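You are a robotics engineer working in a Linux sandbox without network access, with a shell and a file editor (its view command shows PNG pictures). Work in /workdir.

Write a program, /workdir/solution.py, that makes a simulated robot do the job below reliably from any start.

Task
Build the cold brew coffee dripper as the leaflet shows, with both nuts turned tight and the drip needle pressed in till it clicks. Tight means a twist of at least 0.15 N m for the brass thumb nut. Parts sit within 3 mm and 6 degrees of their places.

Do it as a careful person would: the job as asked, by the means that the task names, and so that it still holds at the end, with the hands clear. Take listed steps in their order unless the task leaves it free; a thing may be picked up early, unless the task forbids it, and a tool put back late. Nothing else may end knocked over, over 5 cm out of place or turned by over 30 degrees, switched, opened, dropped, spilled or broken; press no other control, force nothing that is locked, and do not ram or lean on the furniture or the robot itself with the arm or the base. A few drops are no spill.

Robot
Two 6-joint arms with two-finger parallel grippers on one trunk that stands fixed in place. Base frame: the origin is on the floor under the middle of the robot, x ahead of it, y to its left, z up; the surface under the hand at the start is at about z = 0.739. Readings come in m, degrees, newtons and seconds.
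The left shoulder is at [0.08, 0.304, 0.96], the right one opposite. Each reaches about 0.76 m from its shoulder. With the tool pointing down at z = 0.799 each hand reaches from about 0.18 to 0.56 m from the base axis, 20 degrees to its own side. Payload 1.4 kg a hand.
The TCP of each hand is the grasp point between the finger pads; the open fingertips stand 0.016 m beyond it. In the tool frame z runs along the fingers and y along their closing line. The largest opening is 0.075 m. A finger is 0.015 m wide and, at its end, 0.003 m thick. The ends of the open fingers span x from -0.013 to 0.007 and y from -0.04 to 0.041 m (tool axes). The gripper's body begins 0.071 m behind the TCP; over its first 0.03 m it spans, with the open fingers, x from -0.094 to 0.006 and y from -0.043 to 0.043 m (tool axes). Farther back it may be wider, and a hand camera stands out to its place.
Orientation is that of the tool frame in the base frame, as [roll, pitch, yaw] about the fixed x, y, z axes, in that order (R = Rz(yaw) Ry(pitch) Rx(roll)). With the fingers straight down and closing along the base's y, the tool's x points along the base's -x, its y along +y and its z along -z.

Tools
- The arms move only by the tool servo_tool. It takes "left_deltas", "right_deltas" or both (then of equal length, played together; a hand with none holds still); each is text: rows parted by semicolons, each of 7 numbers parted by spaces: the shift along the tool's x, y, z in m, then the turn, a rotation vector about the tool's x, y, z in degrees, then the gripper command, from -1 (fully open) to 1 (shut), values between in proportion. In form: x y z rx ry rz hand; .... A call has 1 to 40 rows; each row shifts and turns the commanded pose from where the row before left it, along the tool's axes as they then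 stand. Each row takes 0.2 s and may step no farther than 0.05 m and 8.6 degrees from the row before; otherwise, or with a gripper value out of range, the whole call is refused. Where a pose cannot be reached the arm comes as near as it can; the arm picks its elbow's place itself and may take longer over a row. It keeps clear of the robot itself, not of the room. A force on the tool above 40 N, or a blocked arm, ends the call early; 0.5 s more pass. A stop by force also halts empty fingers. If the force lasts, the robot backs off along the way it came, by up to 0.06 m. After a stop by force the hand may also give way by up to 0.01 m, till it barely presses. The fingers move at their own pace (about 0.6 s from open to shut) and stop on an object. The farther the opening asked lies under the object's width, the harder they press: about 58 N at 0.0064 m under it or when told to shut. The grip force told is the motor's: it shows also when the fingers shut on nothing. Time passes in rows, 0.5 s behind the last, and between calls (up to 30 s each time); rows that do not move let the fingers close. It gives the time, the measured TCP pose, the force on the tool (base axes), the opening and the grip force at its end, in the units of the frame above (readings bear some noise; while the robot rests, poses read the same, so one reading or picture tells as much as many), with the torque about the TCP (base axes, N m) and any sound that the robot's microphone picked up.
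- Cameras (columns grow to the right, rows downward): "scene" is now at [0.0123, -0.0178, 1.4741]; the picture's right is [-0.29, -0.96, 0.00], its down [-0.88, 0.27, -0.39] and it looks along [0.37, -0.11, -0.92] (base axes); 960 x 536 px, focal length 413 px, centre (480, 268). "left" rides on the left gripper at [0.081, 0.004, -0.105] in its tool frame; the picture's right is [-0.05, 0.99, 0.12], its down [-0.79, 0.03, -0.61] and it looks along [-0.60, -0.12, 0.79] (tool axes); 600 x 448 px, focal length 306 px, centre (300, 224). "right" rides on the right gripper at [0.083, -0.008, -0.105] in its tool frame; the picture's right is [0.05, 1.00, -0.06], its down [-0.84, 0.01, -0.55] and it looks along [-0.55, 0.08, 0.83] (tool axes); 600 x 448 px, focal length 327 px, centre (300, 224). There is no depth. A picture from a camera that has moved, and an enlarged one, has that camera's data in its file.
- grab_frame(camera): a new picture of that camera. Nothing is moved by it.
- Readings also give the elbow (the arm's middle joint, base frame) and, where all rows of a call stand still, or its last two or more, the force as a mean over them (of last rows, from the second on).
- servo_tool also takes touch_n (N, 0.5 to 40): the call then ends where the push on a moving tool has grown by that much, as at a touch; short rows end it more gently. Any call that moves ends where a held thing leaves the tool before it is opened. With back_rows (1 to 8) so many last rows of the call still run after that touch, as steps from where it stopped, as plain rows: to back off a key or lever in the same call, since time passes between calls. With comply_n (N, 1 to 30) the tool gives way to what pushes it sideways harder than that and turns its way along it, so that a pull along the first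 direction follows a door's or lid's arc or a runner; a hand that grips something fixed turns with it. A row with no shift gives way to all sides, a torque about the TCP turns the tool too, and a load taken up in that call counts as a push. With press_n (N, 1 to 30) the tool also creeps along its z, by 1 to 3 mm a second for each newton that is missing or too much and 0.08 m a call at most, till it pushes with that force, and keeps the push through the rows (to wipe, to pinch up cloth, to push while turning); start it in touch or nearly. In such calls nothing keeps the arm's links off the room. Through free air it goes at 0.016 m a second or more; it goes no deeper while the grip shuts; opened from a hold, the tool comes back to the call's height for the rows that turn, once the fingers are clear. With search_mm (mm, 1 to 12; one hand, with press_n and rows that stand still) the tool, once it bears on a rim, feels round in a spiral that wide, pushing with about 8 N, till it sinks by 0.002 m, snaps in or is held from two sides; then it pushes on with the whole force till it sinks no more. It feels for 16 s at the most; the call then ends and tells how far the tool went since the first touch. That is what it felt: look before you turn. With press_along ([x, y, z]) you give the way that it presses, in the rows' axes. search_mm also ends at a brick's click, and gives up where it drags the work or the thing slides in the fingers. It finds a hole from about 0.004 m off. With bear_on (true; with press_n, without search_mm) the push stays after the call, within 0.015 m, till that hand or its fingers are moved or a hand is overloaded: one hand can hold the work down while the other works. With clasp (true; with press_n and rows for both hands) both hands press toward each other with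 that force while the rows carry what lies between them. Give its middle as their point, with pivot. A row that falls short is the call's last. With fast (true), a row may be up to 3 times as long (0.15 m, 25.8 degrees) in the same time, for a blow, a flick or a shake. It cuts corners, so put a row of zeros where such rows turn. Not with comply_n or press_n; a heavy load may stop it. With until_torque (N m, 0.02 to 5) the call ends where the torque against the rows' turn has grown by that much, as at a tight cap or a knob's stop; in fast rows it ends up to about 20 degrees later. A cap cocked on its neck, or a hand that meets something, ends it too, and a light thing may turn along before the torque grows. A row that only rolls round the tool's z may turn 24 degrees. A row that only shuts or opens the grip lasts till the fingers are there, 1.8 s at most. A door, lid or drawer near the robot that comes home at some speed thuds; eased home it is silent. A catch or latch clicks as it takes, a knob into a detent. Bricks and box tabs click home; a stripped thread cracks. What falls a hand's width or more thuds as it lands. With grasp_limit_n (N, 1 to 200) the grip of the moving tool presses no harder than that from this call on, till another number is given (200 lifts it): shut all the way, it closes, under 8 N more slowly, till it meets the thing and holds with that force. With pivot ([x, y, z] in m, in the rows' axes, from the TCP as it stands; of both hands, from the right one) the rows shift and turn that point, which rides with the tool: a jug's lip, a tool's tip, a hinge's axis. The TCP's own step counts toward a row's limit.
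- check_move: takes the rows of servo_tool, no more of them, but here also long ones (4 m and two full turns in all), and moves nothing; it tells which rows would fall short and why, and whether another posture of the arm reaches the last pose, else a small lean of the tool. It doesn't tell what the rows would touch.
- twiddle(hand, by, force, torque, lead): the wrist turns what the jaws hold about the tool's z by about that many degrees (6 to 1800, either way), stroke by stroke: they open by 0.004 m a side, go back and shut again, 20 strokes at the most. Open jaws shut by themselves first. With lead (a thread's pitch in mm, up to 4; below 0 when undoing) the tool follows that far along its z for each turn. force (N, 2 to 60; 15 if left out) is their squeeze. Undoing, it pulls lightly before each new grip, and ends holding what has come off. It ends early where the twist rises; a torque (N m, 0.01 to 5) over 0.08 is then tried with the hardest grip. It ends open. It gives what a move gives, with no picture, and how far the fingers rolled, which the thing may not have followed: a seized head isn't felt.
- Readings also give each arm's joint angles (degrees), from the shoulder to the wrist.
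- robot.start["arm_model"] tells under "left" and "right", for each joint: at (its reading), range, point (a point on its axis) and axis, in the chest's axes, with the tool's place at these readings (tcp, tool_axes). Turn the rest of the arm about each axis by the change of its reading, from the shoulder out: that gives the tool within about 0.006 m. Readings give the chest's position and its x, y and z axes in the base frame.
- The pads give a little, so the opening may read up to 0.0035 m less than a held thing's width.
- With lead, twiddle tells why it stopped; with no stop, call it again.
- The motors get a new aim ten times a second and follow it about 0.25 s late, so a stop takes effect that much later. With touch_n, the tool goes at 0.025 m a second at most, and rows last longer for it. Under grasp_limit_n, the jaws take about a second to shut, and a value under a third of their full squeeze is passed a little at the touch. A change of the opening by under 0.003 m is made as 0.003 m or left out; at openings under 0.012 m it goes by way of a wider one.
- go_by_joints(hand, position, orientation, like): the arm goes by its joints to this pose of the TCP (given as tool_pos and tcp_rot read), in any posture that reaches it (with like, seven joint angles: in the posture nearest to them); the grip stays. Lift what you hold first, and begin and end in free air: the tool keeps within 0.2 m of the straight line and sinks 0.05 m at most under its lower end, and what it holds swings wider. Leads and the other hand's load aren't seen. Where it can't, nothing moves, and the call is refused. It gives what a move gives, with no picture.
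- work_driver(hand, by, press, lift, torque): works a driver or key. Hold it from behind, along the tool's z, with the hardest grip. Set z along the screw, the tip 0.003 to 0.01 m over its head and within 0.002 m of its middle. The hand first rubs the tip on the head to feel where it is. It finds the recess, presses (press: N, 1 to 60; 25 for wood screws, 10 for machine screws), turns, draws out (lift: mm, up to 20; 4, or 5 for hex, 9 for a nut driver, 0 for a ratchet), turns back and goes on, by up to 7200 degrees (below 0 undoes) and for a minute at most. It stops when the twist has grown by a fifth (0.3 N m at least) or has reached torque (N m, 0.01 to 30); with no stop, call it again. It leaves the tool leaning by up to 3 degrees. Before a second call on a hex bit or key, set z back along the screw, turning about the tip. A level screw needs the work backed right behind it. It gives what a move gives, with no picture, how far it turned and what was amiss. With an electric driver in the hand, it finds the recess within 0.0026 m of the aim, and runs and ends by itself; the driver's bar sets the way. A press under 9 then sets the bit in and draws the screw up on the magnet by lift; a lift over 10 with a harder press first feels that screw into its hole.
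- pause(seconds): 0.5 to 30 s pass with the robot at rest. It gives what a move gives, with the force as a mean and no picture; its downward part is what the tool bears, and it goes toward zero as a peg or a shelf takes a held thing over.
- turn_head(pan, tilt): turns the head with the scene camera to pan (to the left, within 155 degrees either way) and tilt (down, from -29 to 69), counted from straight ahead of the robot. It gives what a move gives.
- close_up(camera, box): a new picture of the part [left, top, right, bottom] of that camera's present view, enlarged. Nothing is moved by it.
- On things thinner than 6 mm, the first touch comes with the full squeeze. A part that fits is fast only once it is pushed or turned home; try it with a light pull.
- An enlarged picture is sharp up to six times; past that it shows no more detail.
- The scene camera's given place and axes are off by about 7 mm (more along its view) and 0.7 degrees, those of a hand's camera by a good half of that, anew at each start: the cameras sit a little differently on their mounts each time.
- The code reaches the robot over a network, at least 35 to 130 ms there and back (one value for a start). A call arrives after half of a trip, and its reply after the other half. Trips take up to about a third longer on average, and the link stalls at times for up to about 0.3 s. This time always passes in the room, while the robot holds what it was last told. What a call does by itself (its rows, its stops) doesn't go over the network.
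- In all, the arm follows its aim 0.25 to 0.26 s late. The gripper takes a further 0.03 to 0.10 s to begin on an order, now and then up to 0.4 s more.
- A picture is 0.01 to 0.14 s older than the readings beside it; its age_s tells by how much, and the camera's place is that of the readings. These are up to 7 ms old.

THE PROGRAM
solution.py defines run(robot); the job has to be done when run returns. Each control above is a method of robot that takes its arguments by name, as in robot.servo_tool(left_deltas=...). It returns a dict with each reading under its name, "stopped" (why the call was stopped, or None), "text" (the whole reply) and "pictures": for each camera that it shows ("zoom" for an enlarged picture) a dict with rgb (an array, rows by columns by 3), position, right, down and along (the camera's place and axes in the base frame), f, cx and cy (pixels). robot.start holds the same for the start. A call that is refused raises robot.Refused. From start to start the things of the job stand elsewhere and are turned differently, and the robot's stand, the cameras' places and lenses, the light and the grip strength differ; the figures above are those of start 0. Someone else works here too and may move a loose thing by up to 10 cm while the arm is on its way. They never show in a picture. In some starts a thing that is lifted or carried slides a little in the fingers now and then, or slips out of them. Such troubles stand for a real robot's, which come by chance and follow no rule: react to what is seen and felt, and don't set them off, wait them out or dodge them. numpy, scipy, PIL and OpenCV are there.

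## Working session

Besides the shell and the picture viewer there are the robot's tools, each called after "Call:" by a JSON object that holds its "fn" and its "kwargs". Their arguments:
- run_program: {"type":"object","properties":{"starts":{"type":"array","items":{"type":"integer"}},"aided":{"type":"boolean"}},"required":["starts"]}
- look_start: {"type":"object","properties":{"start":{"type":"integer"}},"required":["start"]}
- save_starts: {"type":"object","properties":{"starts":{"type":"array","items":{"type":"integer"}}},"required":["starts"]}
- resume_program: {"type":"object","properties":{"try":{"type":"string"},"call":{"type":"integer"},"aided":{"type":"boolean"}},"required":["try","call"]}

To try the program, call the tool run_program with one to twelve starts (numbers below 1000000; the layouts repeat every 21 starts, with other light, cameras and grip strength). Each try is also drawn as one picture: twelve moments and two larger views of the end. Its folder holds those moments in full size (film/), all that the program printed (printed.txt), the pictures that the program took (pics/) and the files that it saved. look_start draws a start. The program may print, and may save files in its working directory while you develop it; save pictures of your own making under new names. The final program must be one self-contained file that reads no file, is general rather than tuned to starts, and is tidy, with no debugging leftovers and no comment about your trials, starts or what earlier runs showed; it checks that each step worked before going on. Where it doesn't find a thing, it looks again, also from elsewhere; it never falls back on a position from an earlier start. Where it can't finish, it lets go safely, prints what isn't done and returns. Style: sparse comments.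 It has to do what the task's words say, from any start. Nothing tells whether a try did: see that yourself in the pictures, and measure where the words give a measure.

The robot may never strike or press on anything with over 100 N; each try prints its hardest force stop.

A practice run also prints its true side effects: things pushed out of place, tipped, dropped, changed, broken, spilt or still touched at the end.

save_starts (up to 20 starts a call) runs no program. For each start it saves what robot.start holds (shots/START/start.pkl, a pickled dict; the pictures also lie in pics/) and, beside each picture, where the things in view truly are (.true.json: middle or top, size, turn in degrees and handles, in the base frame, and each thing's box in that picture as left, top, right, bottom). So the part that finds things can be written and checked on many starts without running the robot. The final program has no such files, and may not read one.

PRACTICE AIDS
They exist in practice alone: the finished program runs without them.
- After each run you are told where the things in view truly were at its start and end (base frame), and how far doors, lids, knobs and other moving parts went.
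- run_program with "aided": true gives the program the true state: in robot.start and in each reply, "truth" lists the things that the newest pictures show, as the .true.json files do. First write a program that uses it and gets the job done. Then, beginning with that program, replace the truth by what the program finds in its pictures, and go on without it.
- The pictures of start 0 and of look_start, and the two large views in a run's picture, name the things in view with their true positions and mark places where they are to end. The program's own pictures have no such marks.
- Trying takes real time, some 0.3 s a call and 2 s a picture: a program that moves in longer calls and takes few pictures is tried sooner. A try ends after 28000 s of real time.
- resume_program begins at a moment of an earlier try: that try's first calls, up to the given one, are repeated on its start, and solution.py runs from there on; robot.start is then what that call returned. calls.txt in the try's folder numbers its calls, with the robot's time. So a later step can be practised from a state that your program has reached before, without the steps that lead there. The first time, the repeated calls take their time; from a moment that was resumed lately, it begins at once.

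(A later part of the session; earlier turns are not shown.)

```bash
cd /workdir && wc -l src/*.py && cat src/k_build.py
```

```text
   111 src/a_geom.py
    67 src/b_kin.py
    77 src/c_body.py
   284 src/c_shapes.py
   220 src/d_fit.py
    82 src/dev.py
   353 src/e_world.py
   349 src/f_find.py
   210 src/g_plan.py
   156 src/h_arm.py
   157 src/i_sight.py
   274 src/j_choose.py
   527 src/k_build.py
  2867 total
from j_choose import *


# ---------------------------------------------------------------- building

NUDGED, MOVED, ASKEW, TUMBLED = spread(1.5, 0, 0, 1), spread(6, 0, 0, 4), spread(8, 9, 4, 4), spread(5, 3, 12, 12)
SWAYED, TIPPED, SPRING_BACK = np.array([1.2, 1.2, 2.5]) * DEG, np.array([4, 3, 2.5]) * DEG, 0.5 * DEG
# How far a part may sit off in the fingers: across the pads, along the closing line and along its own axis.
PINCHED = np.array([1.2 * MM, 0.4 * MM, 1.2 * MM, 0.01, 0.02, 0.01])
SLID = np.array([3 * MM, 0.3 * MM, 3 * MM, 0.02, 0.07, 0.02])


class NutTurner:
    """Runs a nut down its stud stroke by stroke, tightens it and sets the tower straight again."""

    def __init__(self, job, nut):
        self.job, self.nut, self.size = job, nut, MM * job.world.scale
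        self.width = GRIPS['nut'][0] * self.size
        self.opening = self.width + 0.018
        holds = [hold for hold in styles('nut', job.world.scale)[0][1::2] if hold[2, 2] < -0.3]
        ways = [(arm, hold, self.swing(arm, hold)) for arm in job.arms for hold in holds]
        self.arm, self.hold, angles = max(ways, key=lambda way: len(way[2]) * way[1][2, 2] ** 2)
        if len(angles) < 8:
            raise Setback('no hand can turn the nut')
        self.first, self.last = angles[-1], angles[1]
        note('screw', self.arm.name, 'lean', np.arccos(-self.hold[2, 2]) / DEG, 'sweep', (self.first - self.last) / DEG)  # DEV

    def swing(self, arm, hold):
        """The widest stretch of turns about the upright through which the arm can hold the nut in this way."""
        bottom = self.job.seat[:3, 3] - UP * NUT_TRAVEL * self.size
        angles = bearing(arm.name, bottom) + np.arange(-120, 121, 4) * DEG
        room, free = Room(self.job.world, arm, [self.nut], alone=True), True
        for rise in (0, 20 * MM):
            q = arm.posture(frame(bottom + UP * rise) @ frame(R=rz(angles)) @ hold)
            free &= (arm.leeway(q) > 2.5 * DEG) & (room.clearance(q, self.opening) > 1 * MM + rise / 4)
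        return max(np.split(angles, np.flatnonzero(~free)), key=len)[1:]

    @property
    def height(self):
        """Of the nut over the shelf, in mm."""
        return self.job.offset(self.nut)[2] + NUT_TRAVEL

    def at(self, angle):
        lower = self.height - np.clip(self.height - 2.5, 0, NUT_TRAVEL)
        return frame(self.nut.position - UP * lower * self.size) @ frame(R=rz(angle)) @ self.hold

    @property
    def angle(self):
        middle = (self.first + self.last) / 2
        return middle + wrap(yaw_of(self.arm.tool(self.arm.aim) @ inv(self.hold)) - middle)

    def arc(self, end, pace):
        rows = np.arange(2 + int(abs((end - self.angle) / pace / self.hold[2, 2])))
        speed = np.minimum(np.minimum(rows, rows[::-1]) + 0.6, 2)
        return self.at(self.angle + (end - self.angle) * np.cumsum(speed) / speed.sum())

    def sweep(self, opening, pace, **options):
        self.arm.follow(self.arm.posture(self.arc(self.last, pace)), opening, fast=True, **options)

    def reach_back(self):
        """Returns with the open fingers lifted, so that they don't drag on the shelf."""
        poses = self.arc(self.first, 18 * DEG)
        self.arm.follow(self.arm.posture(np.r_[raised(poses, 6 * MM), poses[-1:]]), self.opening, fast=True)

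    def turn(self, angle, shift=0):
        T = self.arm.tool(self.arm.aim)
        axis = (T @ inv(self.hold))[:3, 3]
        self.arm.line(shifted(swung(T, rz(angle), axis), shift), step=0.004)

    def look(self):
        self.nut.loosen(spread(0.2, 0.5, 0, 0))
        self.job.inspect(self.arm, self.nut, spread(0.7, 2, 0, 0))
        import dev; dev.truth(self.job)  # DEV
        if self.job.tower.leans:
            raise Setback('the dripper leans')

    def check_grip(self):
        if self.arm.gap < self.width - 3 * MM or self.arm.squeeze < 1:
            raise Setback("the nut isn't between the fingers")

    def run_down(self):
        """Strokes till the twist rises; the last ones are slow and light, to spare the thread."""
        turns = (self.first - self.last) / (2 * np.pi)
        for _ in range(int((max(self.height, 0) / PITCH + 3) / turns)):
            before = self.height
            try:
                if before > 1.7:
                    self.sweep(self.width - 2.2 * MM, 17 * DEG, until_torque=0.16)
                else:
                    self.sweep(0, 9 * DEG, until_torque=0.12, grasp_limit_n=12)
            except Stopped:
                return
            note('  stroke', before, self.arm.torque, self.arm.gap / MM, self.arm.squeeze, (apply(self.arm.pose(), TIPS) - apply(self.at(self.last), TIPS)) / MM)  # DEV
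            self.check_grip()
            self.nut.local = raised(self.nut.local, -min(PITCH * turns, before) * MM)
            self.reach_back()
            if before > 2.5 >= self.height:
                self.job.call('pause', seconds=0.5)
                self.look()
        raise Setback('the nut turns without getting tight')

    def tighten(self):
        self.arm.jaws(0, 40)
        self.check_grip()
        for k in range(20):
            self.turn(-1.2 * DEG)
            note('  tighten', self.arm.twisting, self.arm.torque, yaw_of(self.arm.read) / DEG)  # DEV
            if not (k - 9) * 0.025 < self.arm.twisting < TIGHT:
                break
        return self.arm.twisting >= TIGHT

    def misfit(self):
        """The turn about the nut and the shift that would set the upper shelf squarely over the base."""
        job, shelf = self.job, self.job.tower.top_shelf
        job.tower.loosen(SWAYED * (0.4, 0.4, 1))
        shelf.loosen(RATTLED)
        job.look_at_dripper(self.arm)
        turn = wrap(yaw_of(job.base.pose()) - yaw_of(shelf.pose()), np.pi) + SPRING_BACK
        along = job.base.pose()[:3, 0] * job.step.x * self.size
        shift = (job.base.position + along - shelf.position - rz(-turn) @ along) * (1, 1, 0)
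        import dev; note('  misfit', turn / DEG, shift / MM)  # DEV
        return turn, shift

    def straighten(self):
        for _ in range(3):
            self.arm.ease()
            turn, shift = self.misfit()
            if abs(turn) < 0.8 * DEG and norm(shift) < 2 * MM:
                return
            self.turn(turn, shift * (norm(shift) > 2 * MM))
            note('  back', self.arm.twisting, self.arm.torque)  # DEV

    def run(self):
        job, arm = self.job, self.arm
        job.park(*set(job.arms) - {arm})
        job.go(arm, arm.posture(raised(self.at(self.first), 0.016)), self.opening)
        try:
            for _ in range(4):
                self.look()
                arm.settle(self.at(self.first), 1.5 * MM)
                self.run_down()
                if self.tighten():
                    break
                arm.ease(self.opening)
                self.reach_back()
            else:
                raise Setback("the nut doesn't get tight")
            self.straighten()
        finally:
            arm.ease(self.opening)
            arm.line(raised(arm.tool(arm.aim), 0.018))
            job.confirm(arm, self.nut)
        self.misfit()  # DEV
        if self.height > 3:
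            raise Setback('the nut has jammed over the shelf')


class Builder(Planner):
    @property
    def clicked(self):
        return 'click' in self.heard or 'snap' in self.heard

    def give_up(self, thing, why):
        if thing not in self.built:
            thing.lose()
        raise Astray(why)

    def tell_ends_apart(self, pictures, thing):
        """From afar, a fallen part looks much the same end for end, and a nut whichever way up it is."""
        def rate(swing, bonus=0.0):
            pose = swung(T, swing, centre)
            sigma = MOVED * (1, 1, 0, 0, 0, 0) if pose[2, 2] > 0.99 else TUMBLED if thing.kind == 'nut' else ASKEW / 2
            thing.lay(pose, sigma)
            fit = self.world.fit(pictures, [thing])
            return np.prod(fit.support()) / (fit.support()[1] + 30) + bonus, thing.pose(self.world.outcome(fit)), sigma / 3

        T, centre = thing.pose(), apply(thing.place(), UP * thing.shape.skin[:, 2].mean())
        if thing.kind == 'nut':
            swings = [rz(a) @ ry(tilt * DEG) @ T[:3, :3].T for tilt, count in ((0, 1), (90, 10), (135, 8), (180, 1))
                      for a in np.arange(count) * 2 * np.pi / count]
        else:
            swings = [rot(np.pi * unit(axis)) for axis in (UP, UP - T[2, 2] * T[:3, 2])]
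        thing.lay(*max([rate(np.eye(3), 0.03 * (thing.kind == 'nut')), *map(rate, swings)], key=lambda row: row[0])[1:])

    def look_at_part(self, arm, thing, planned):
        """Finds exactly where the part is, which has to be near the pose that was planned for."""
        free = spread(1, 1, 1, thing.kind in SYMMETRY or thing.fallen) > 0
        thing.loosen(NUDGED / 3 * free)
        pictures = self.pictures(arm, thing.corners)
        if thing.fallen or thing.kind == 'nut' and thing.astray and not thing.parent:
            self.tell_ends_apart(pictures, thing)
        if not self.sight(pictures, [thing], {thing: MOVED * free}, {thing: ASKEW * free}):
            self.give_up(thing, f'the {thing.kind} is no longer where it was')
        if np.max(np.divide(gap_between(planned, thing.pose()), (0.012, 6 * DEG))) > 1:
            raise Astray(f'the {thing.kind} has been moved')

    def take_hold(self, thing, grasp):
        """Closes the fingers on the part, and returns the tool's pose in the part's frame."""
        arm, planned = grasp.arm, thing.pose()
        hold, clear = inv(planned) @ grasp.tool, inv(planned) @ grasp.clear
        self.park(*set(self.arms) - {arm})
        self.go(arm, arm.posture(grasp.clear), grasp.opening)
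        self.look_at_part(arm, thing, planned)
        arm.line(thing.pose() @ clear)
        with arm.way_back():
            if arm.posture(grasp.tool)[2] < STRETCHED:
                arm.line(thing.pose() @ blend(clear, hold, 0.5))
                self.look_at_part(arm, thing, planned)
            arm.settle(thing.pose() @ hold, 1.4 * MM, 0.007 * unit((grasp.clear - grasp.tool)[:3, 3]))
            gap = arm.jaws(0)
            miss = (inv(thing.pose() @ hold) @ arm.pose())[:3, 3]
            note(' gap', gap / MM, grasp.width / MM, miss / MM)  # DEV
            if abs(gap + MM - grasp.width) > 4 * MM or gap < EMPTY:
                arm.jaws(grasp.opening)
                self.give_up(thing, f'the fingers missed the {thing.kind}')
        return squared(hold @ frame(miss * (1, 0, 1)))

    def drag(self, thing, arm, tool, way):
        planned = thing.pose()
        self.park(*set(self.arms) - {arm})
        self.go(arm, arm.posture(raised(tool, 0.03)), 0)
        self.look_at_part(arm, thing, planned)
        tool = thing.pose() @ inv(planned) @ tool
        try:
            arm.line(raised(tool, 0.02), tool, shifted(tool, way), step=0.004)
        finally:
            arm.line(raised(arm.tool(arm.aim), 0.04))
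            thing.lose()
        self.search()

    def let_go(self, grasp):
        grasp.arm.ease(grasp.opening)
        grasp.arm.line(shifted(grasp.arm.tool(grasp.arm.aim), (grasp.clear - grasp.tool)[:3, 3]))

    def draw_out(self, arm, rack, rise):
        """A part that binds takes the light rack along, so it is set square to the rack first and rocked if need be."""
        thing, flat, top = arm.load, rack.pose(), rack.corners[:, 2].max()
        foot, askew = thing.position, wrap(yaw_of(flat) - yaw_of(thing.pose()), np.pi / 2)
        start = swung(arm.tool(arm.aim), rz(0.7 * askew * (thing.kind in SYMMETRY)), foot)
        import dev  # DEV
        for rock in np.arange(4) * 1.5 * DEG:
            way = [raised(swung(start, rot(rock * heading(2 * k)), foot), rise * k / 8) for k in range(6 * bool(rock))]
            arm.line(start, *way, raised(start, rise), step=0.005)
            rack.loosen(spread(3, 6, 4, 2))
            fit = self.world.fit(self.pictures(arm, rack.corners), [rack])
            lift = apply(rack.place(self.world.outcome(fit)), rack.shape.corners)[:, 2].max() - top
            dev.sighted(self, [p for p, _ in fit.views], [rack], [(0,)], fit); note('  rack lifted', lift / MM, askew / DEG, self.world.outcome(fit)[rack.own] / spread(1, 1, 1, 1))  # DEV
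            rack.lay(flat, NUDGED)
            if lift < 7 * MM or fit.support()[0] < 0.5:
                return

    def pick(self, thing, grasp):
        arm, hold, rack = grasp.arm, self.take_hold(thing, grasp), self.world.one('rack')
        thing.put(arm, inv(hold), PINCHED, frame(apply(hold, (0, 0, 0.012)), np.c_[np.cross(hold[:3, 1], UP), hold[:3, 1], UP]))
        arm.load = thing
        if not (rack.lost or thing.fallen) and rack.is_under(thing.middle):
            self.draw_out(arm, rack, grasp.rise)
        else:
            arm.line(raised(arm.tool(arm.aim), grasp.rise), step=0.008)

    def set_upright(self, thing, grasp):
        hold = self.take_hold(thing, grasp)
        try:
            grasp.arm.line(thing.nominal() @ hold, step=0.002)
            self.tower.straighten()
        finally:
            self.let_go(grasp)
        self.look_at_dripper(grasp.arm)

    def holding(self, grasp, T):
        """The tool pose, near the planned one, that has the held part at T or turned to an equal pose."""
        thing = grasp.arm.load
        in_hand = inv(grasp.arm.pose()) @ thing.pose()
        yaw = yaw_of(inv(T) @ grasp.tool @ in_hand)
        if thing.kind in SYMMETRY:
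            yaw -= wrap(yaw, SYMMETRY[thing.kind])
        return T @ frame(R=rz(yaw)) @ inv(in_hand)

    def look_at_tower(self, pictures):
        others = [t for t in self.built if t.kind not in (*GLASS, 'filter', 'nut') and t not in self.mates]
        others = sorted(others, key=lambda t: -t.corners[:, 2].max() - 0.03 * (t.kind == 'shelf'))[:4]
        things = list(dict.fromkeys(self.mates + others + [self.base]))
        doubts = [dict.fromkeys(things, k * RATTLED) | {self.base: shift, self.tower: sway}
                  for k, shift, sway in ((1, NUDGED, SWAYED / 4), (2, MOVED, SWAYED), (3, NUDGED, TIPPED))]
        self.tower.loosen(SWAYED / 12)
        for part, step in zip(self.built, STEPS):
            for mate in self.mates_of(step):
                self.tower.knit(part, mate, step)
        return self.sight(pictures, things, *doubts)

    def look_at_dripper(self, *arms):
        corners = np.vstack([t.corners for t in [self.base] + self.built])
        self.look_at_tower([self.close_up(camera, corners) for camera in [arm.name for arm in arms] + ['scene']])
        import dev; dev.truth(self); note('  sway', *[self.world.belief.x[t.own] / spread(1, 1, 1, 1) for t in self.tower.parts if t.kind == 'shelf'])  # DEV

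    def look_at_load(self, pictures, thing):
        behind_glass = thing.kind == 'needle' and norm(self.offset(thing)) < self.step.entry
        slid = SLID * np.repeat((1, 0.15 if thing.kind == 'nut' else 1), 3)
        if not self.sight(pictures, [thing], {thing: slid}, {thing: 3 * slid}, least=0.45, toll=0.12 if behind_glass else 0.03):
            raise Setback(f"the {thing.kind} isn't seen in the fingers")

    def look_at_work(self, arm):
        thing, entry = arm.load, raised(self.seat, self.step.snug * MM)
        pictures = self.pictures(arm, np.vstack([thing.corners, apply(entry, 1.2 * thing.shape.corners * (1, 1, -0.2)),
                                                 apply(entry, SHAPES['lid'].corners * (1.6, 1.6, -1.6))]))
        if not self.look_at_tower(pictures):
            raise Astray("the dripper isn't where it was")
        if self.tower.leans:
            raise Setback('the dripper leans')
        self.look_at_load(pictures, thing)

    def inspect(self, arm, thing, *doubts):
        """Whether a part that has been let go is seen about where it belongs."""
        self.base.loosen(NUDGED / 5)
        pictures = self.pictures(arm, np.vstack([t.corners for t in [thing] + self.mates]))
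        self.look_at_tower(pictures)
        seen = self.sight(pictures, [thing], *[{thing: doubt} for doubt in doubts], least=0.45)
        note('  seated', seen, self.offset(thing), tilt_of(thing.pose()) / DEG)  # DEV
        return seen

    def sits(self, thing):
        if thing.kind == 'needle':
            return self.clicked
        foot = apply(thing.place(), thing.shape.corners * (1, 1, 0))
        return norm(self.offset(thing)[:2]) < 5 and foot[:, 2].max() - self.seat[2, 3] < 4.5 * MM

    def has_caught(self, arm):
        """Whether the held nut has caught its thread, in which case a short pull lifts the post and the shelf."""
        nut, post, shelf, start = arm.load, self.mates[0], self.tower.top_shelf, arm.tool(arm.aim)
        arm.line(raised(start, (11 - self.offset(nut)[2]) * MM), step=0.003)
        pictures = self.pictures(arm, np.vstack([nut.corners, post.corners]))
        lifted = {post: spread(1, 6, 1, 1), shelf: spread(1, 3, 2.5, 1), self.tower: SWAYED}
        seen = self.sight(pictures, [post, shelf, self.base], {self.tower: SWAYED}, lifted)
        rise = apply(shelf.pose() @ inv(shelf.nominal()), nut.position)[2] - nut.position[2]
        caught = not seen or rise > 0.4 * self.offset(nut)[2] * MM
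        note('  pressed: caught?', caught, seen, rise / MM, self.offset(nut))  # DEV
        if caught:
            arm.line(start, step=0.003)
            self.tower.straighten()
        return caught

    def insert(self, grasp):
        """Lines the held part up over its seat and lowers it till it is home."""
        arm, thing, step, size = grasp.arm, grasp.arm.load, self.step, MM * self.world.scale
        offset = partial(self.offset, thing)

        def over(height, aside=0):
            return shifted(self.holding(grasp, raised(self.seat, height * size)), aside)

        def line_up(aside):
            for k in range(4):
                arm.stroke(over(step.snug + 4.5, aside))
                self.look_at_work(arm)
                note('  lined up', offset(), gap_between(over(0), arm.pose())[1] / DEG)  # DEV
                if max(norm(offset()[:2] - aside[:2] / MM), gap_between(over(0), arm.pose())[1] / (0.7 * DEG)) < 1 + k / 4:
                    return
                arm.learn()

        def lower(aside):
            for height in (*np.arange(step.snug - 3.5, 1, -7), *[-1.5] * (step.kind != 'needle')):
                arm.line(over(height, aside), step=0.002)
                note('  down', height, offset(), arm.force)  # DEV
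                if offset()[2] > height + 2.8 or norm(offset()[:2] - aside[:2] / MM) > 3.5:
                    break
            if step.kind == 'needle':
                self.look_at_work(arm)
            return offset()[2] < min(step.snug - 2, 8) and norm(offset()[:2]) < 5

        def home():
            return self.clicked if step.kind == 'needle' else offset()[2] < 2.5

        def push_home(stray):
            """Pushes ever harder till the needle clicks, or gently till another part is down."""
            for _ in range({'needle': 12, 'shelf': 1}.get(step.kind, 3)):
                if home() or norm(offset()[:2]) > stray or abs(arm.force[2]) > HARDEST_PUSH:
                    break
                arm.press(over(offset()[2] - 1), self.seat[:3, 3], 4)
                note('  pressed', offset(), arm.force, arm.trim / DEG)  # DEV
            return home()

        for attempt in range(6):
            self.look_at_work(arm)
            too_deep = Room(self.world, arm).gaps(arm.balls(arm.posture(over(2)))[:FINGER_BALLS]).min() < 0
            if too_deep or np.max(np.divide(gap_between(over(0), grasp.tool), (0.015, 5 * DEG))) > 1:
                raise Setback(f'the {thing.kind} has shifted in the fingers')
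            above = over(max(offset()[2], step.entry + 8))
            aside = 1.3 * MM * (attempt > 1) * heading(2.4 * (attempt + self.setbacks))
            arm.line(above)
            with arm.way_back():
                line_up(aside)
                self.heard = ''
                if lower(aside) and push_home(8 + attempt):
                    return
                arm.ease()
                if step.kind == 'nut' and self.has_caught(arm):
                    return
                arm.line(above, step=0.008)
        raise Setback(f"the {thing.kind} doesn't go into its place")

    def set_down(self, grasp):
        arm, thing = grasp.arm, grasp.arm.load
        with suppress(Setback):
            self.look_at_load(self.pictures(arm, thing.corners), thing)
        with arm.way_back():
            arm.line(*[self.holding(grasp, raised(grasp.part, height)) for height in (0.008, -0.001)], step=0.004)

    def leave(self, arm, T, home):
        """Has the arm's load stand at T, turned about its own axis as it was held."""
        thing, arm.load = arm.load, None
        T = T @ frame(R=rz(yaw_of(inv(T) @ thing.pose())))
        if home:
            local = inv(self.base.pose()) @ T
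            thing.put(self.base, frame(local[:3, 3] / self.world.scale, local[:3, :3]), spread(0.4, 0.4, 0.2, 1))
        else:
            thing.lay(T if T[2, 2] < 0.5 else frame((*T[:2, 3], self.world.table), rz(yaw_of(T))), spread(2, 0, 0, 1))

    def deliver(self, grasp):
        arm, thing = grasp.arm, grasp.arm.load
        self.go(arm, arm.posture(raised(grasp.tool, grasp.rise)))
        (self.insert if grasp.home else self.set_down)(grasp)
        self.leave(arm, self.seat if grasp.home else grasp.part, grasp.home)
        self.let_go(grasp)
        if grasp.home:
            self.confirm(arm, thing)

    def confirm(self, arm, thing):
        """A part that was felt going home but doesn't show there counts as in its seat unless the table shows it."""
        if self.inspect(arm, thing, spread(1.5, 2.5, 2, 2), spread(3, 7, 6, 4)):
            return
        local = thing.local
        self.park(*self.arms)
        thing.lose()
        Finder(self.world, self.mosaic()).review()
        if thing.lost:
            thing.put(self.base, local, 2 * RATTLED)

    def advance(self):
        """Takes the next action of the present step."""
        things = [t for t in self.world.all(self.step.kind) if t not in self.built]
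        there = [t for t in things if t.parent is self.base]
        loaded = [arm for arm in self.arms if arm.load]
        if self.base.lost or all(t.lost for t in things):
            raise Astray(f"the {'base' if self.base.lost else self.step.kind} isn't to be seen")
        if self.tower.leans:
            self.park(*self.arms)
            self.look_at_dripper()
        righting = self.tower.leans and self.plan_righting()
        if righting:
            self.set_upright(*righting)
        elif loaded:
            self.deliver(self.plan_leaving(loaded[0], 2.5 * self.setbacks))
        elif there and self.sits(there[0]):
            if self.step.kind == 'nut':
                NutTurner(self, there[0]).run()
            self.built.append(there[0])
        else:
            self.fetch(there or [t for t in things if not t.lost])

    def fetch(self, things):
        plan = self.plan({t: self.takings(t) for t in things}, self.stops(things[0]))
        plan = plan or self.plan_pinch(things[0]) or self.plan_shift(things[0]) or self.plan_room(things[0])
        if plan:
            thing, taking, leaving = plan
            self.pick(thing, taking)
            return self.deliver(leaving)
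        if np.isinf(costs_of(next(self.stops(things[0]))[0]).min()):
            self.tower.straighten()
            raise Astray(f'no hand can get at the place of the {self.step.kind}')
        plan = not things[0].parent and self.plan_drag(things[0])
        if not plan:
            raise Setback(f'the {self.step.kind} is out of reach')
        self.drag(things[0], *plan)

    def recover(self, setback):
        """Finds out how things stand after a setback."""
        self.call('pause', seconds=0.5)
        for arm in self.arms:
            arm.stay()
        for arm in self.arms:
            thing = arm.load
            if thing and arm.gap < EMPTY:
                fell_in = thing.kind == self.step.kind and norm(self.offset(thing)[:2]) < 12
                self.leave(arm, self.seat, True)
                if not (fell_in and self.inspect(arm, thing, spread(1.5, 2.5, 2, 2), spread(4, 12, 10, 4))):
                    thing.lose()
        if isinstance(setback, Astray) or not any(arm.load for arm in self.arms):
            self.search()
        if isinstance(setback, Astray) and not self.base.lost:
            self.look_at_dripper()

    def do_step(self):
        step, setback, self.setbacks, self.heard = self.step, None, 0, ''
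        import dev; dev.checkpoint(self)  # DEV
        for _ in range(16):
            try:
                if setback:
                    self.recover(setback)
                    setback = None
                self.advance()
            except Setback as error:
                note('SETBACK', repr(error)); dev.setback(self)  # DEV
                setback, self.setbacks = error, self.setbacks + 1
            if step in STEPS[:len(self.built)]:
                return
        raise setback or Setback(f"the {step.kind} doesn't get to its place")

    def stand_back(self):
        """Puts down whatever is held and takes both hands away from the work."""
        for arm in self.arms * 2:
            with suppress(Setback):
                if arm.load:
                    self.deliver(self.plan_leaving(arm, 100))
                self.park(arm)


def run(robot):
    import dev; robot = dev.Rec(robot)  # DEV
    job = Builder(robot)
    try:
        job.survey()
        for _ in STEPS:
            job.do_step()
        print('The dripper is built.')
    except Setback as setback:
        print(f'Stopped, as {setback}. Not done:', ', '.join(step.kind for step in STEPS[len(job.built):]))
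    job.stand_back()
    import dev; dev.final(job)  # DEV
```

```bash
cd /workdir && cat src/f_find.py
```

```text
from e_world import *


# ---------------------------------------------------------------- finding things

WORK_AREA = np.array([(0.16, -0.85), (0.86, 0.85)])
SYMMETRY = {'base': np.pi, 'shelf': np.pi, 'rack': np.pi, 'rest': np.pi, 'long': np.pi / 2, 'short': np.pi / 2,
            'leaflet': 2 * np.pi}
# Brightness, redness and blueness, as logarithms, and how far they stray.
WALNUT = ((4.13, 0.36, -0.42), (0.33, 0.07, 0.14))
BRASS = ((4.5, 0.33, -0.88), (0.33, 0.1, 0.25))
PINE = ((4.75, 0.2, -0.31), (0.4, 0.07, 0.11))
HUES = {
    'base': ((4.23, 0.0, 0.01), (0.25, 0.06, 0.08)), 'dish': ((3.75, 0.03, -0.02), (0.45, 0.09, 0.1)),
    'cup': ((4.3, 0.28, -0.39), (0.6, 0.08, 0.14)), 'beaker': ((4.97, 0.03, -0.2), (0.22, 0.055, 0.08)),
    'funnel': ((4.95, 0.04, -0.06), (0.5, 0.06, 0.08)), 'filter': ((4.88, 0.04, -0.05), (0.28, 0.06, 0.08)),
    'amber': ((4.53, 0.44, -0.64), (0.26, 0.12, 0.33)), 'flask': ((4.75, -0.1, 0.01), (0.24, 0.1, 0.12)),
    'shelf': ((4.36, 0.31, -0.32), (0.22, 0.07, 0.11)), 'lid': ((4.38, 0.32, -0.29), (0.26, 0.07, 0.11)),
    'leaflet': ((5.25, 0.05, -0.08), (0.27, 0.08, 0.09)),
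    'long': WALNUT, 'short': WALNUT, 'nut': BRASS, 'needle': BRASS, 'rack': PINE, 'rest': PINE,
}
TABLE_HUE, TABLE_STRAY = (5.07, 0.155, -0.27), (0.25, 0.03, 0.05)
# The share of the table's departure from its usual colour that is due to light and camera.
CAST = (0.7, 0.55, 0.35)
# Where parts are stored, and how many mm their foot is over the table there.
STORED = {'long': ('rack', 6), 'short': ('rack', 18.8), 'needle': ('rack', 4.7), 'shelf': ('rest', 16)}
SEARCH_ORDER = ('base', 'leaflet', 'shelf', 'long', 'short', 'rack', 'rest', 'needle', 'lid', 'dish', 'cup', 'funnel',
                'amber', 'flask', 'filter', 'nut', 'beaker')
GLASS = ('beaker', 'amber', 'flask')
CLARITY = {'beaker': 0.75, 'amber': 0.72, 'flask': 0.75, 'funnel': 0.8, 'dish': 0.88}
LEAST_MARK = {'beaker': 0.85, 'flask': 0.88, 'amber': 0.9, 'rest': 0.7, 'rack': 0.85}


def grid_over(area, step):
    x, y = np.meshgrid(*[np.arange(a, b + step / 2, step) for a, b in np.transpose(area)])
    return np.c_[x.ravel(), y.ravel(), np.zeros(x.size)]


def around(p, reach):
    return np.array([p[:2] - reach, p[:2] + reach])


def evenly(rows, count):
    return rows[np.linspace(0, len(rows) - 1, min(count, len(rows))).astype(int)]


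def turns(stance, period, step):
    return [frame(R=rz(a)) @ stance for a in np.linspace(0, period, int(np.ceil(period / step)), endpoint=False)]


def best_run(rows):
    """The sum, row, start and end of the stretch that adds up to most."""
    sums = rows.cumsum(1)
    gains = sums - np.minimum.accumulate(sums, 1)
    row, end = np.unravel_index(gains.argmax(), gains.shape)
    return gains[row, end], row, sums[row, :end + 1].argmin(), end


def toppled(kind, size):
    """The ways in which a part can lie on its side."""
    shape, stances = SHAPES[kind], []
    hull = ConvexHull(shape.corners[:, ::2].round(5))
    for (nx, nz, offset), ends in zip(hull.equations, hull.points[hull.simplices, 1]):
        if nx > 0.9 and np.ptp(ends) > 10 * MM and abs(shape.skin[:, 2].mean() - ends.mean()) < np.ptp(ends) / 2 + 4 * MM:
            R = ry(np.arctan2(nx, -nz))
            stances.append(frame(-size * (R @ shape.middle * (1, 1, 0) + UP * offset), R))
    return stances if shape.height > shape.radius else []


class Finder:
    """Searches one picture for things on the table."""

    def __init__(self, world, picture):
        self.world, self.picture, self.maps, self.lenient = world, picture, {}, False
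        if world.table_edges is None:
            self.find_table()
        ground = self.table_hues()
        self.bare = self.density(picture.hues - ground, (0, 0, 0), TABLE_STRAY)
        glare = np.clip((ground[..., :1] - 5.25) / 0.15, 0, 1) * np.float32((0, 1, 1))
        self.hues = picture.hues - np.float32(CAST) * (1 - glare) * (ground - np.float32(TABLE_HUE))

    def find_table(self):
        """Its sides and far edge are the nearest straight lines across which the picture darkens strongly."""
        back, found = inv(self.world.camera(self.picture)), []
        for yaw in np.arange(-14, 14.1, 0.5) * DEG:
            total, edges = 0.0, []
            for turn, stretch in ((np.pi / 2, (-0.7, -0.3)), (-np.pi / 2, (0.3, 0.7)), (0, (-0.5, 0.5))):
                out, far = heading(yaw + turn), np.arange(0.35 if turn else 0.85, 1.1, 0.004)
                P = far[:, None, None] * out + np.linspace(*stretch, 40)[:, None] * np.cross(UP, out) + UP * self.world.table
                light = self.lookup(self.picture.hues, apply(back, P))[..., 0]
                drop = np.clip(light[:-3] - light[3:], -0.4, 0.4).mean(1)
                total += drop.max()
                edges.append((*out[:2], -far[np.argmax(drop >= 0.65 * drop.max()) + 2]))
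            found.append((total, edges))
        self.world.table_edges = np.array(max(found)[1])

    def table_hues(self):
        """The table's own colour, which changes smoothly over the picture."""
        world, picture = self.world, self.picture
        hues = cv2.resize(picture.hues, (96, 48), interpolation=cv2.INTER_AREA)
        u, v = np.meshgrid(np.arange(96) + 0.5, np.arange(48) + 0.5)
        rays, C = picture.ray(np.c_[u.ravel() / 96, v.ravel() / 48] * picture.size), world.camera(picture)
        P = rays * ((world.table - C[2, 3]) / np.minimum(rays @ C[2, :3], -1e-3))[:, None]
        spots = apply(C, P)
        free = (world.inside_table(spots) > 0.015) & (spots[:, 0] > 0.2) & unhidden(P, world.blockers(picture))
        free = free.reshape(48, 96) | (free.sum() < 30)
        middle = smooth = np.median(hues[free], 0)
        for wide in (2.0, 1.0, 0.6):
            weight = free * np.exp(-0.5 * np.sum(((hues - smooth) / TABLE_STRAY / wide) ** 2, 2))
            blurred = cv2.GaussianBlur(np.dstack([(hues - middle) * weight[..., None], weight]), (0, 0), 6)
            smooth = middle + blurred[..., :3] / (blurred[..., 3:] + 1e-4)
        return cv2.resize(smooth.astype(np.float32), picture.hues.shape[1::-1])

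    def lookup(self, image, P):
        cell = (self.picture.project(P) / 2 + 0.5).astype(np.int32)
        return image[np.clip(cell[..., 1], 0, image.shape[0] - 1), np.clip(cell[..., 0], 0, image.shape[1] - 1)]

    @staticmethod
    def density(hues, hue, stray):
        off = cv2.transform(hues, np.c_[np.eye(3), -np.array(hue)] / np.array(stray)[:, None])
        return np.exp(cv2.transform(off * off, np.full((1, 3), -0.5)))

    def likeness(self, kind):
        if kind not in self.maps:
            own = self.density(self.hues, *HUES[kind])
            self.maps[kind] = own / (own + 3 * self.bare + 0.03)
        return self.maps[kind]

    def uncovered(self, thing):
        """Where in the picture neither another known thing nor the robot lies."""
        world, picture = self.world, self.picture
        back, free = inv(world.camera(picture)), np.ones(picture.hues.shape[:2], np.uint8)
        others = [(t.shape, t.place()) for t in world.known([thing]) if t.kind != STORED.get(thing.kind, '-')[0]]
        for shape, T in others + [(PLINTH, np.eye(4))]:
            for piece in shape.pieces:
                corners = apply(back @ T, piece.corners)
                if corners[:, 2].min() > 0.02:
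                    hull = cv2.convexHull((picture.project(corners) / 2).round().astype(np.int32))
                    cv2.polylines(cv2.fillConvexPoly(free, hull, 0), [hull], True, 0, 2)
        for ball in moved_balls(back, np.vstack([arm.balls() for arm in world.arms.values()])):
            if ball[2] > 2.5 * ball[3]:
                cv2.circle(free, (picture.project(ball[:3]) / 2).astype(int).tolist(), int(0.6 * picture.f * ball[3] / ball[2]), 0, -1)
        return free.astype(bool)

    def candidates(self, thing, stances, area, step):
        """Poses at which colours and edges roughly agree with the thing, the best first."""
        world, picture, shape = self.world, self.picture, thing.shape
        C = world.camera(picture)
        back, size = inv(C), scaled(world.size_of(thing.kind))
        likeness = (self.likeness(thing.kind) - 0.25 * (HUES[thing.kind] is not PINE)) * self.free
        spots = grid_over(area, step) + UP * world.table
        spots = spots[world.inside_table(spots) > 0.005]
        probes = evenly(shape.middle + 0.85 * (shape.skin - shape.middle), 24)
        seen = apply(back, spots).astype(np.float32)
        rows = []
        for s, stance in enumerate(stances):
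            offsets = (apply(stance @ size, probes) @ back[:3, :3].T).astype(np.float32)
            k = np.flatnonzero(picture.shows(seen + back[:3, :3] @ stance[:3, 3]))
            k = k[self.lookup(likeness, seen[k, None] + offsets[2::4]).mean(1) > 0]
            tint = self.lookup(likeness, seen[k, None] + offsets).mean(1)
            rows.append(np.c_[k, np.full(len(k), s), tint][tint > 0.02])
        rows = np.vstack(rows)
        rows = rows[np.argsort(-rows[:, 2])[:12000]]
        k, s = rows[:, :2].astype(int).T
        cells = np.unique(np.c_[s, np.round(spots[k, :2] / 0.12)], axis=0, return_inverse=True)[1].ravel()
        scores = 0.3 * rows[:, 2]
        for cell in np.unique(cells):
            members = np.flatnonzero(cells == cell)
            stance, at = stances[s[members[0]]] @ size, seen[k[members]]
            eye = apply(np.linalg.inv(shifted(stance, spots[k[members]].mean(0))), C[:3, 3])
            edges = evenly(shape.edges(eye), 170)
            edges = edges[~shape.hides(edges[:, :3], eye)]
            offsets = apply(stance, edges[:, :3]) @ back[:3, :3].T
            P = at.mean(0) + offsets
            along = picture.project(P + 1e-4 * edges[:, 3:] @ (back @ stance)[:3, :3].T) - picture.project(P)
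            level = int(np.clip(np.round(np.log2(0.6 * step * picture.f / at[0, 2])), 0, 4))
            P = at[:, None] + offsets.astype(np.float32)
            strength = picture.strength(picture.project(P), along[:, ::-1] * (1, -1), level) - 0.2
            shown = picture.shows(P) * self.lookup(self.free, P) / max(len(edges), 1)
            scores[members] = (scores[members] + np.sum(strength * shown, 1)) / (0.4 + 0.6 * shown.sum(1))
        middles = spots[k] + np.array([apply(T @ size, shape.middle) for T in stances])[s]
        while len(scores) and scores.max() > 0:
            best = np.argmax(scores)
            yield shifted(stances[s[best]], spots[k[best]])
            scores[np.linalg.norm(middles - middles[best], axis=1) < max(2.5 * step, min(0.6 * shape.radius, 0.018))] = -1

    def upright(self, kind, stored=False):
        stance = frame(UP * STORED[kind][1] * MM * (1 if kind == 'shelf' else self.world.scale)) if stored else frame()
        return turns(stance, SYMMETRY[kind], 7 * MM / (SHAPES[kind].radius + 0.015)) if kind in SYMMETRY else [stance]

    def lying(self, thing):
        stances = toppled(thing.kind, self.world.scale) if thing.astray else []
        return [turns(T, 2 * np.pi, 7 * MM / (thing.shape.reach + 0.015)) for T in stances]

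    def mark(self, thing):
        """Fits the thing. Its mark counts edges and colour where nothing else explains them."""
        fit = self.world.fit([self.picture], [thing])
        A = fit.model(fit.x)[0, 0]
        support = np.concatenate([[]] + [t.support[self.lookup(self.free, apply(A, t.edges[:, :3]))] for t in fit.traces])
        P = apply(A, thing.shape.middle + 0.9 * (evenly(thing.shape.skin, 150) - thing.shape.middle))
        shown = self.picture.shows(P) & self.lookup(self.free, P)
        tint = 0.6 if HUES[thing.kind] is PINE else self.lookup(self.likeness(thing.kind), P[shown]).sum() / (shown.sum() + 1)
        fit.marks = support.sum() / (len(support) + 1e-9), shown.mean(), tint  # DEV
        fit.shown = shown.mean()
        return support.sum() / (len(support) + 6) + 0.5 * min(tint, 0.7) - 0.6 * max(0, 0.45 - fit.shown), fit

    def lay(self, thing, T, sigma):
        """Lays the thing so that it keeps its place in the picture, whatever is learnt about the camera later."""
        def place(x):
            moved = world.camera(self.picture, x) @ back
            eye, spot = apply(moved, [camera[:3, 3], middle])
            spot += (spot - eye) * (middle[2] + x[TABLE] - world.table - spot[2]) / (spot - eye)[2]
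            return np.r_[spot[:2], yaw_of(moved)]

        thing.lay(T, sigma)
        world, camera, middle = self.world, self.world.camera(self.picture), thing.middle
        back = inv(camera)
        world.belief.tie(thing.own[[0, 1, 5]], place, world.bearing_on(self.picture))

    def readings(self, thing, T, sigma):
        """The poses for which a rough match at T may stand, each with its spread and its handicap."""
        world, lying = self.world, T[2, 2] < 0.5
        if thing.kind in ('long', 'short'):
            rack, ray = world.one('rack'), apply(T, thing.shape.middle) - world.camera(self.picture)[:3, 3]
            for height in (rack.shape.height if lying else STORED[thing.kind][1] * MM, 0):
                foot = apply(T, thing.shape.corners * world.scale)[:, 2].min()
                T = shifted(T, ray * (world.table + height * world.scale - foot) / ray[2])
                racked = not lying if rack.lost else rack.is_under(apply(T, thing.shape.middle))
                yield T, sigma, 0.08 * (racked != bool(height)) + 0.03 * lying
        else:
            yield T, sigma, 0.03 * lying
        if thing.kind == 'shelf' or lying:
            yield T, sigma + spread(2, 3, 6, 0), 0.04 + 0.06 * lying

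    def rate(self, thing, T, sigma, handicap):
        self.lay(thing, T, sigma)
        mark, fit = self.mark(thing)
        return mark - handicap, fit, T, sigma

    def find(self, thing, *families, area=WORK_AREA, step=4 * MM):
        """Lays the thing where and in the stance in which the picture shows it best and gives its mark, or has it lost."""
        thing.local, self.free = None, self.uncovered(thing)
        rated, least = [(0.0, None, None, None)], LEAST_MARK.get(thing.kind, 1.0) - 0.12 * self.lenient
        for stances in families:
            sigma = spread(0.6 * step / MM, 0.8 if thing.kind == 'shelf' else 0.2, 2 * (thing.kind == 'needle'), 4 * (len(stances) > 1))
            for k, T in zip(range(10 if self.lenient else 4), self.candidates(thing, stances, area, step)):
                rated += [self.rate(thing, *reading) for reading in self.readings(thing, T, sigma)]
                if k and max(r[0] for r in rated) > least + 0.1:
                    break
            if max(r[0] for r in rated) > least + 0.1 * thing.astray:
                break
        mark, fit, T, sigma = max(rated, key=lambda r: r[0])
        note('find', thing.kind, *['%.2f (%.2f %.2f %.2f) %s%s' % (m, *f.marks, (P[:2, 3] * 1000).round(), ' lying' * bool(P[2, 2] < .5)) for m, f, P, _ in sorted(rated[1:], key=lambda r: -r[0])[:4]])  # DEV
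        thing.marks = (mark, *fit.marks) if fit else (0, 0, 0, 0)  # DEV
        if mark < least:
            thing.local = None
            return 0
        self.lay(thing, T, sigma)
        if thing.kind in FITTINGS:
            T = self.world.camera(self.picture) @ fit.model(fit.x)[0, 0]
            self.lay(thing, frame((*T[:2, 3], self.world.table), rz(yaw_of(T))), spread(2, 0, 0, 1))
        else:
            self.world.accept(fit)
        return mark

    def find_leaflet(self, leaflet):
        """Its foot is the straight line where paper begins, and it reaches as far aside as the paper over that line."""
        world, back, found = self.world, inv(self.world.camera(self.picture)), []
        aside, far = np.arange(-0.7, 0.7, 0.005)[:, None], np.arange(0.45, 1, 0.003)[:, None, None]
        for yaw in np.arange(-30, 30.1, 0.5) * DEG:
            P = far * heading(yaw) + aside * heading(yaw + np.pi / 2) + UP * world.table
            paper = self.lookup(self.likeness('leaflet'), apply(back, P))
            onset = (paper[3:-1] + paper[4:] - paper[:-4] - paper[1:-3]) / 2 * (world.inside_table(P[2:-2]) > 0.04)
            gain, row, _, _ = best_run((onset - 0.2) * (1.7 - far[2:-2, 0]) ** 2)
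            found.append((gain, yaw, P[row + 2]))
        gain, yaw, foot = max(found)
        sheet = foot + np.linspace(0.01, 0.16, 30)[:, None, None] * (rz(yaw) @ ry(30 * DEG) @ UP)
        paper = np.percentile(self.lookup(self.likeness('leaflet'), apply(back, sheet)), [70], axis=0)
        _, _, a, b = best_run(paper - 0.45)
        self.dbg = round(gain), sorted([round(g) for g, _, F in found if abs(F[140, 0] - foot[140, 0]) > 0.1] + [0])[-1]  # DEV
        if gain > 20:
            world.own_sizes['leaflet'] = np.clip(norm(foot[b] - foot[a]) / 0.44, 0.85, 1.15)
            self.lay(leaflet, frame((foot[a] + foot[b]) / 2, rz(yaw)), np.zeros(6))

    def find_base(self, base):
        """The base also tells the size of all parts. If it was moved, it keeps its ends."""
        first = np.eye(4) if base.last is None else frame(R=rz(yaw_of(base.last) - np.pi / 2))
        if self.find(base, [first @ T for T in self.upright('base')], step=8 * MM):
            self.world.accept(self.world.fit([self.picture], [base]))

    def stored(self, *kinds):
        """Where loose things of these kinds stand off the table."""
        spots = [t.position for t in self.world.loose() if t.kind in kinds and t.pose()[2, 2] > 0.5]
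        return np.array([p * (1, 1, 0) for p in spots if p[2] > self.world.table + 3 * MM])

    def find_rack(self, rack):
        spots = self.stored('long', 'short')
        if len(spots) > 1:
            way = np.linalg.svd(spots - spots.mean(0))[2][0]
            stances = [frame(R=rz(np.arctan2(way[1], way[0]) + a * DEG)) for a in (-1, 1)]
            self.find(rack, stances, area=around(spots.mean(0), 0.05))
        elif rack.last is not None:
            self.find(rack, self.upright('rack'), area=around(rack.last[:3, 3], 0.12), step=6 * MM)

    def find_rest(self, rest):
        def mark_at(size):
            self.world.own_sizes['rest'] = size
            return self.find(rest, self.upright('rest'), area=around(spots.mean(0), 0.09))

        spots = self.stored('shelf')
        if len(spots):
            mark_at(max((0.95, 1.0, 1.05), key=mark_at))

    def find_needle(self, needle):
        rack = self.world.one('rack')
        if rack.lost or not self.find(needle, self.upright('needle', True), area=around(rack.position, 0.12), step=2 * MM):
            self.find(needle, *self.lying(needle), step=3 * MM)

    def find_shelf(self, shelf):
        if self.lenient:
            askew = [frame(UP * 0.011, rx(a * DEG)) for a in (-18, 0, 18)]
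            self.find(shelf, [T for stance in askew for T in turns(stance, np.pi, 5 * DEG)], step=6 * MM)
        else:
            self.find_part(shelf)

    def find_part(self, thing):
        families = [self.upright(thing.kind, stored) for stored in dict.fromkeys([thing.kind in STORED, False])]
        self.find(thing, *families, *self.lying(thing))

    def find_lost(self, lenient=False, kinds=SEARCH_ORDER):
        self.lenient = lenient
        for thing in sorted(self.world.all(*kinds), key=lambda t: SEARCH_ORDER.index(t.kind)):
            if thing.local is None:
                getattr(self, 'find_' + thing.kind, self.find_part)(thing)

    def review(self):
        """Looks for what is lost and for what no longer shows where it was."""
        gone = []
        for thing in [t for t in self.world.loose() if t.kind != 'leaflet']:
            self.free = self.uncovered(thing)
            mark, fit = self.mark(thing)
            note('review', thing.kind, mark, fit.shown)  # DEV
            gone += [thing] * bool(fit.shown > 0.5 and mark < LEAST_MARK.get(thing.kind, 1.0) - 0.2)
        for thing in gone:
            thing.lose()
        self.find_lost()
        for thing in gone:
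            if thing.lost:
                thing.lay(thing.last, spread(2, 0, 0, 1))
```

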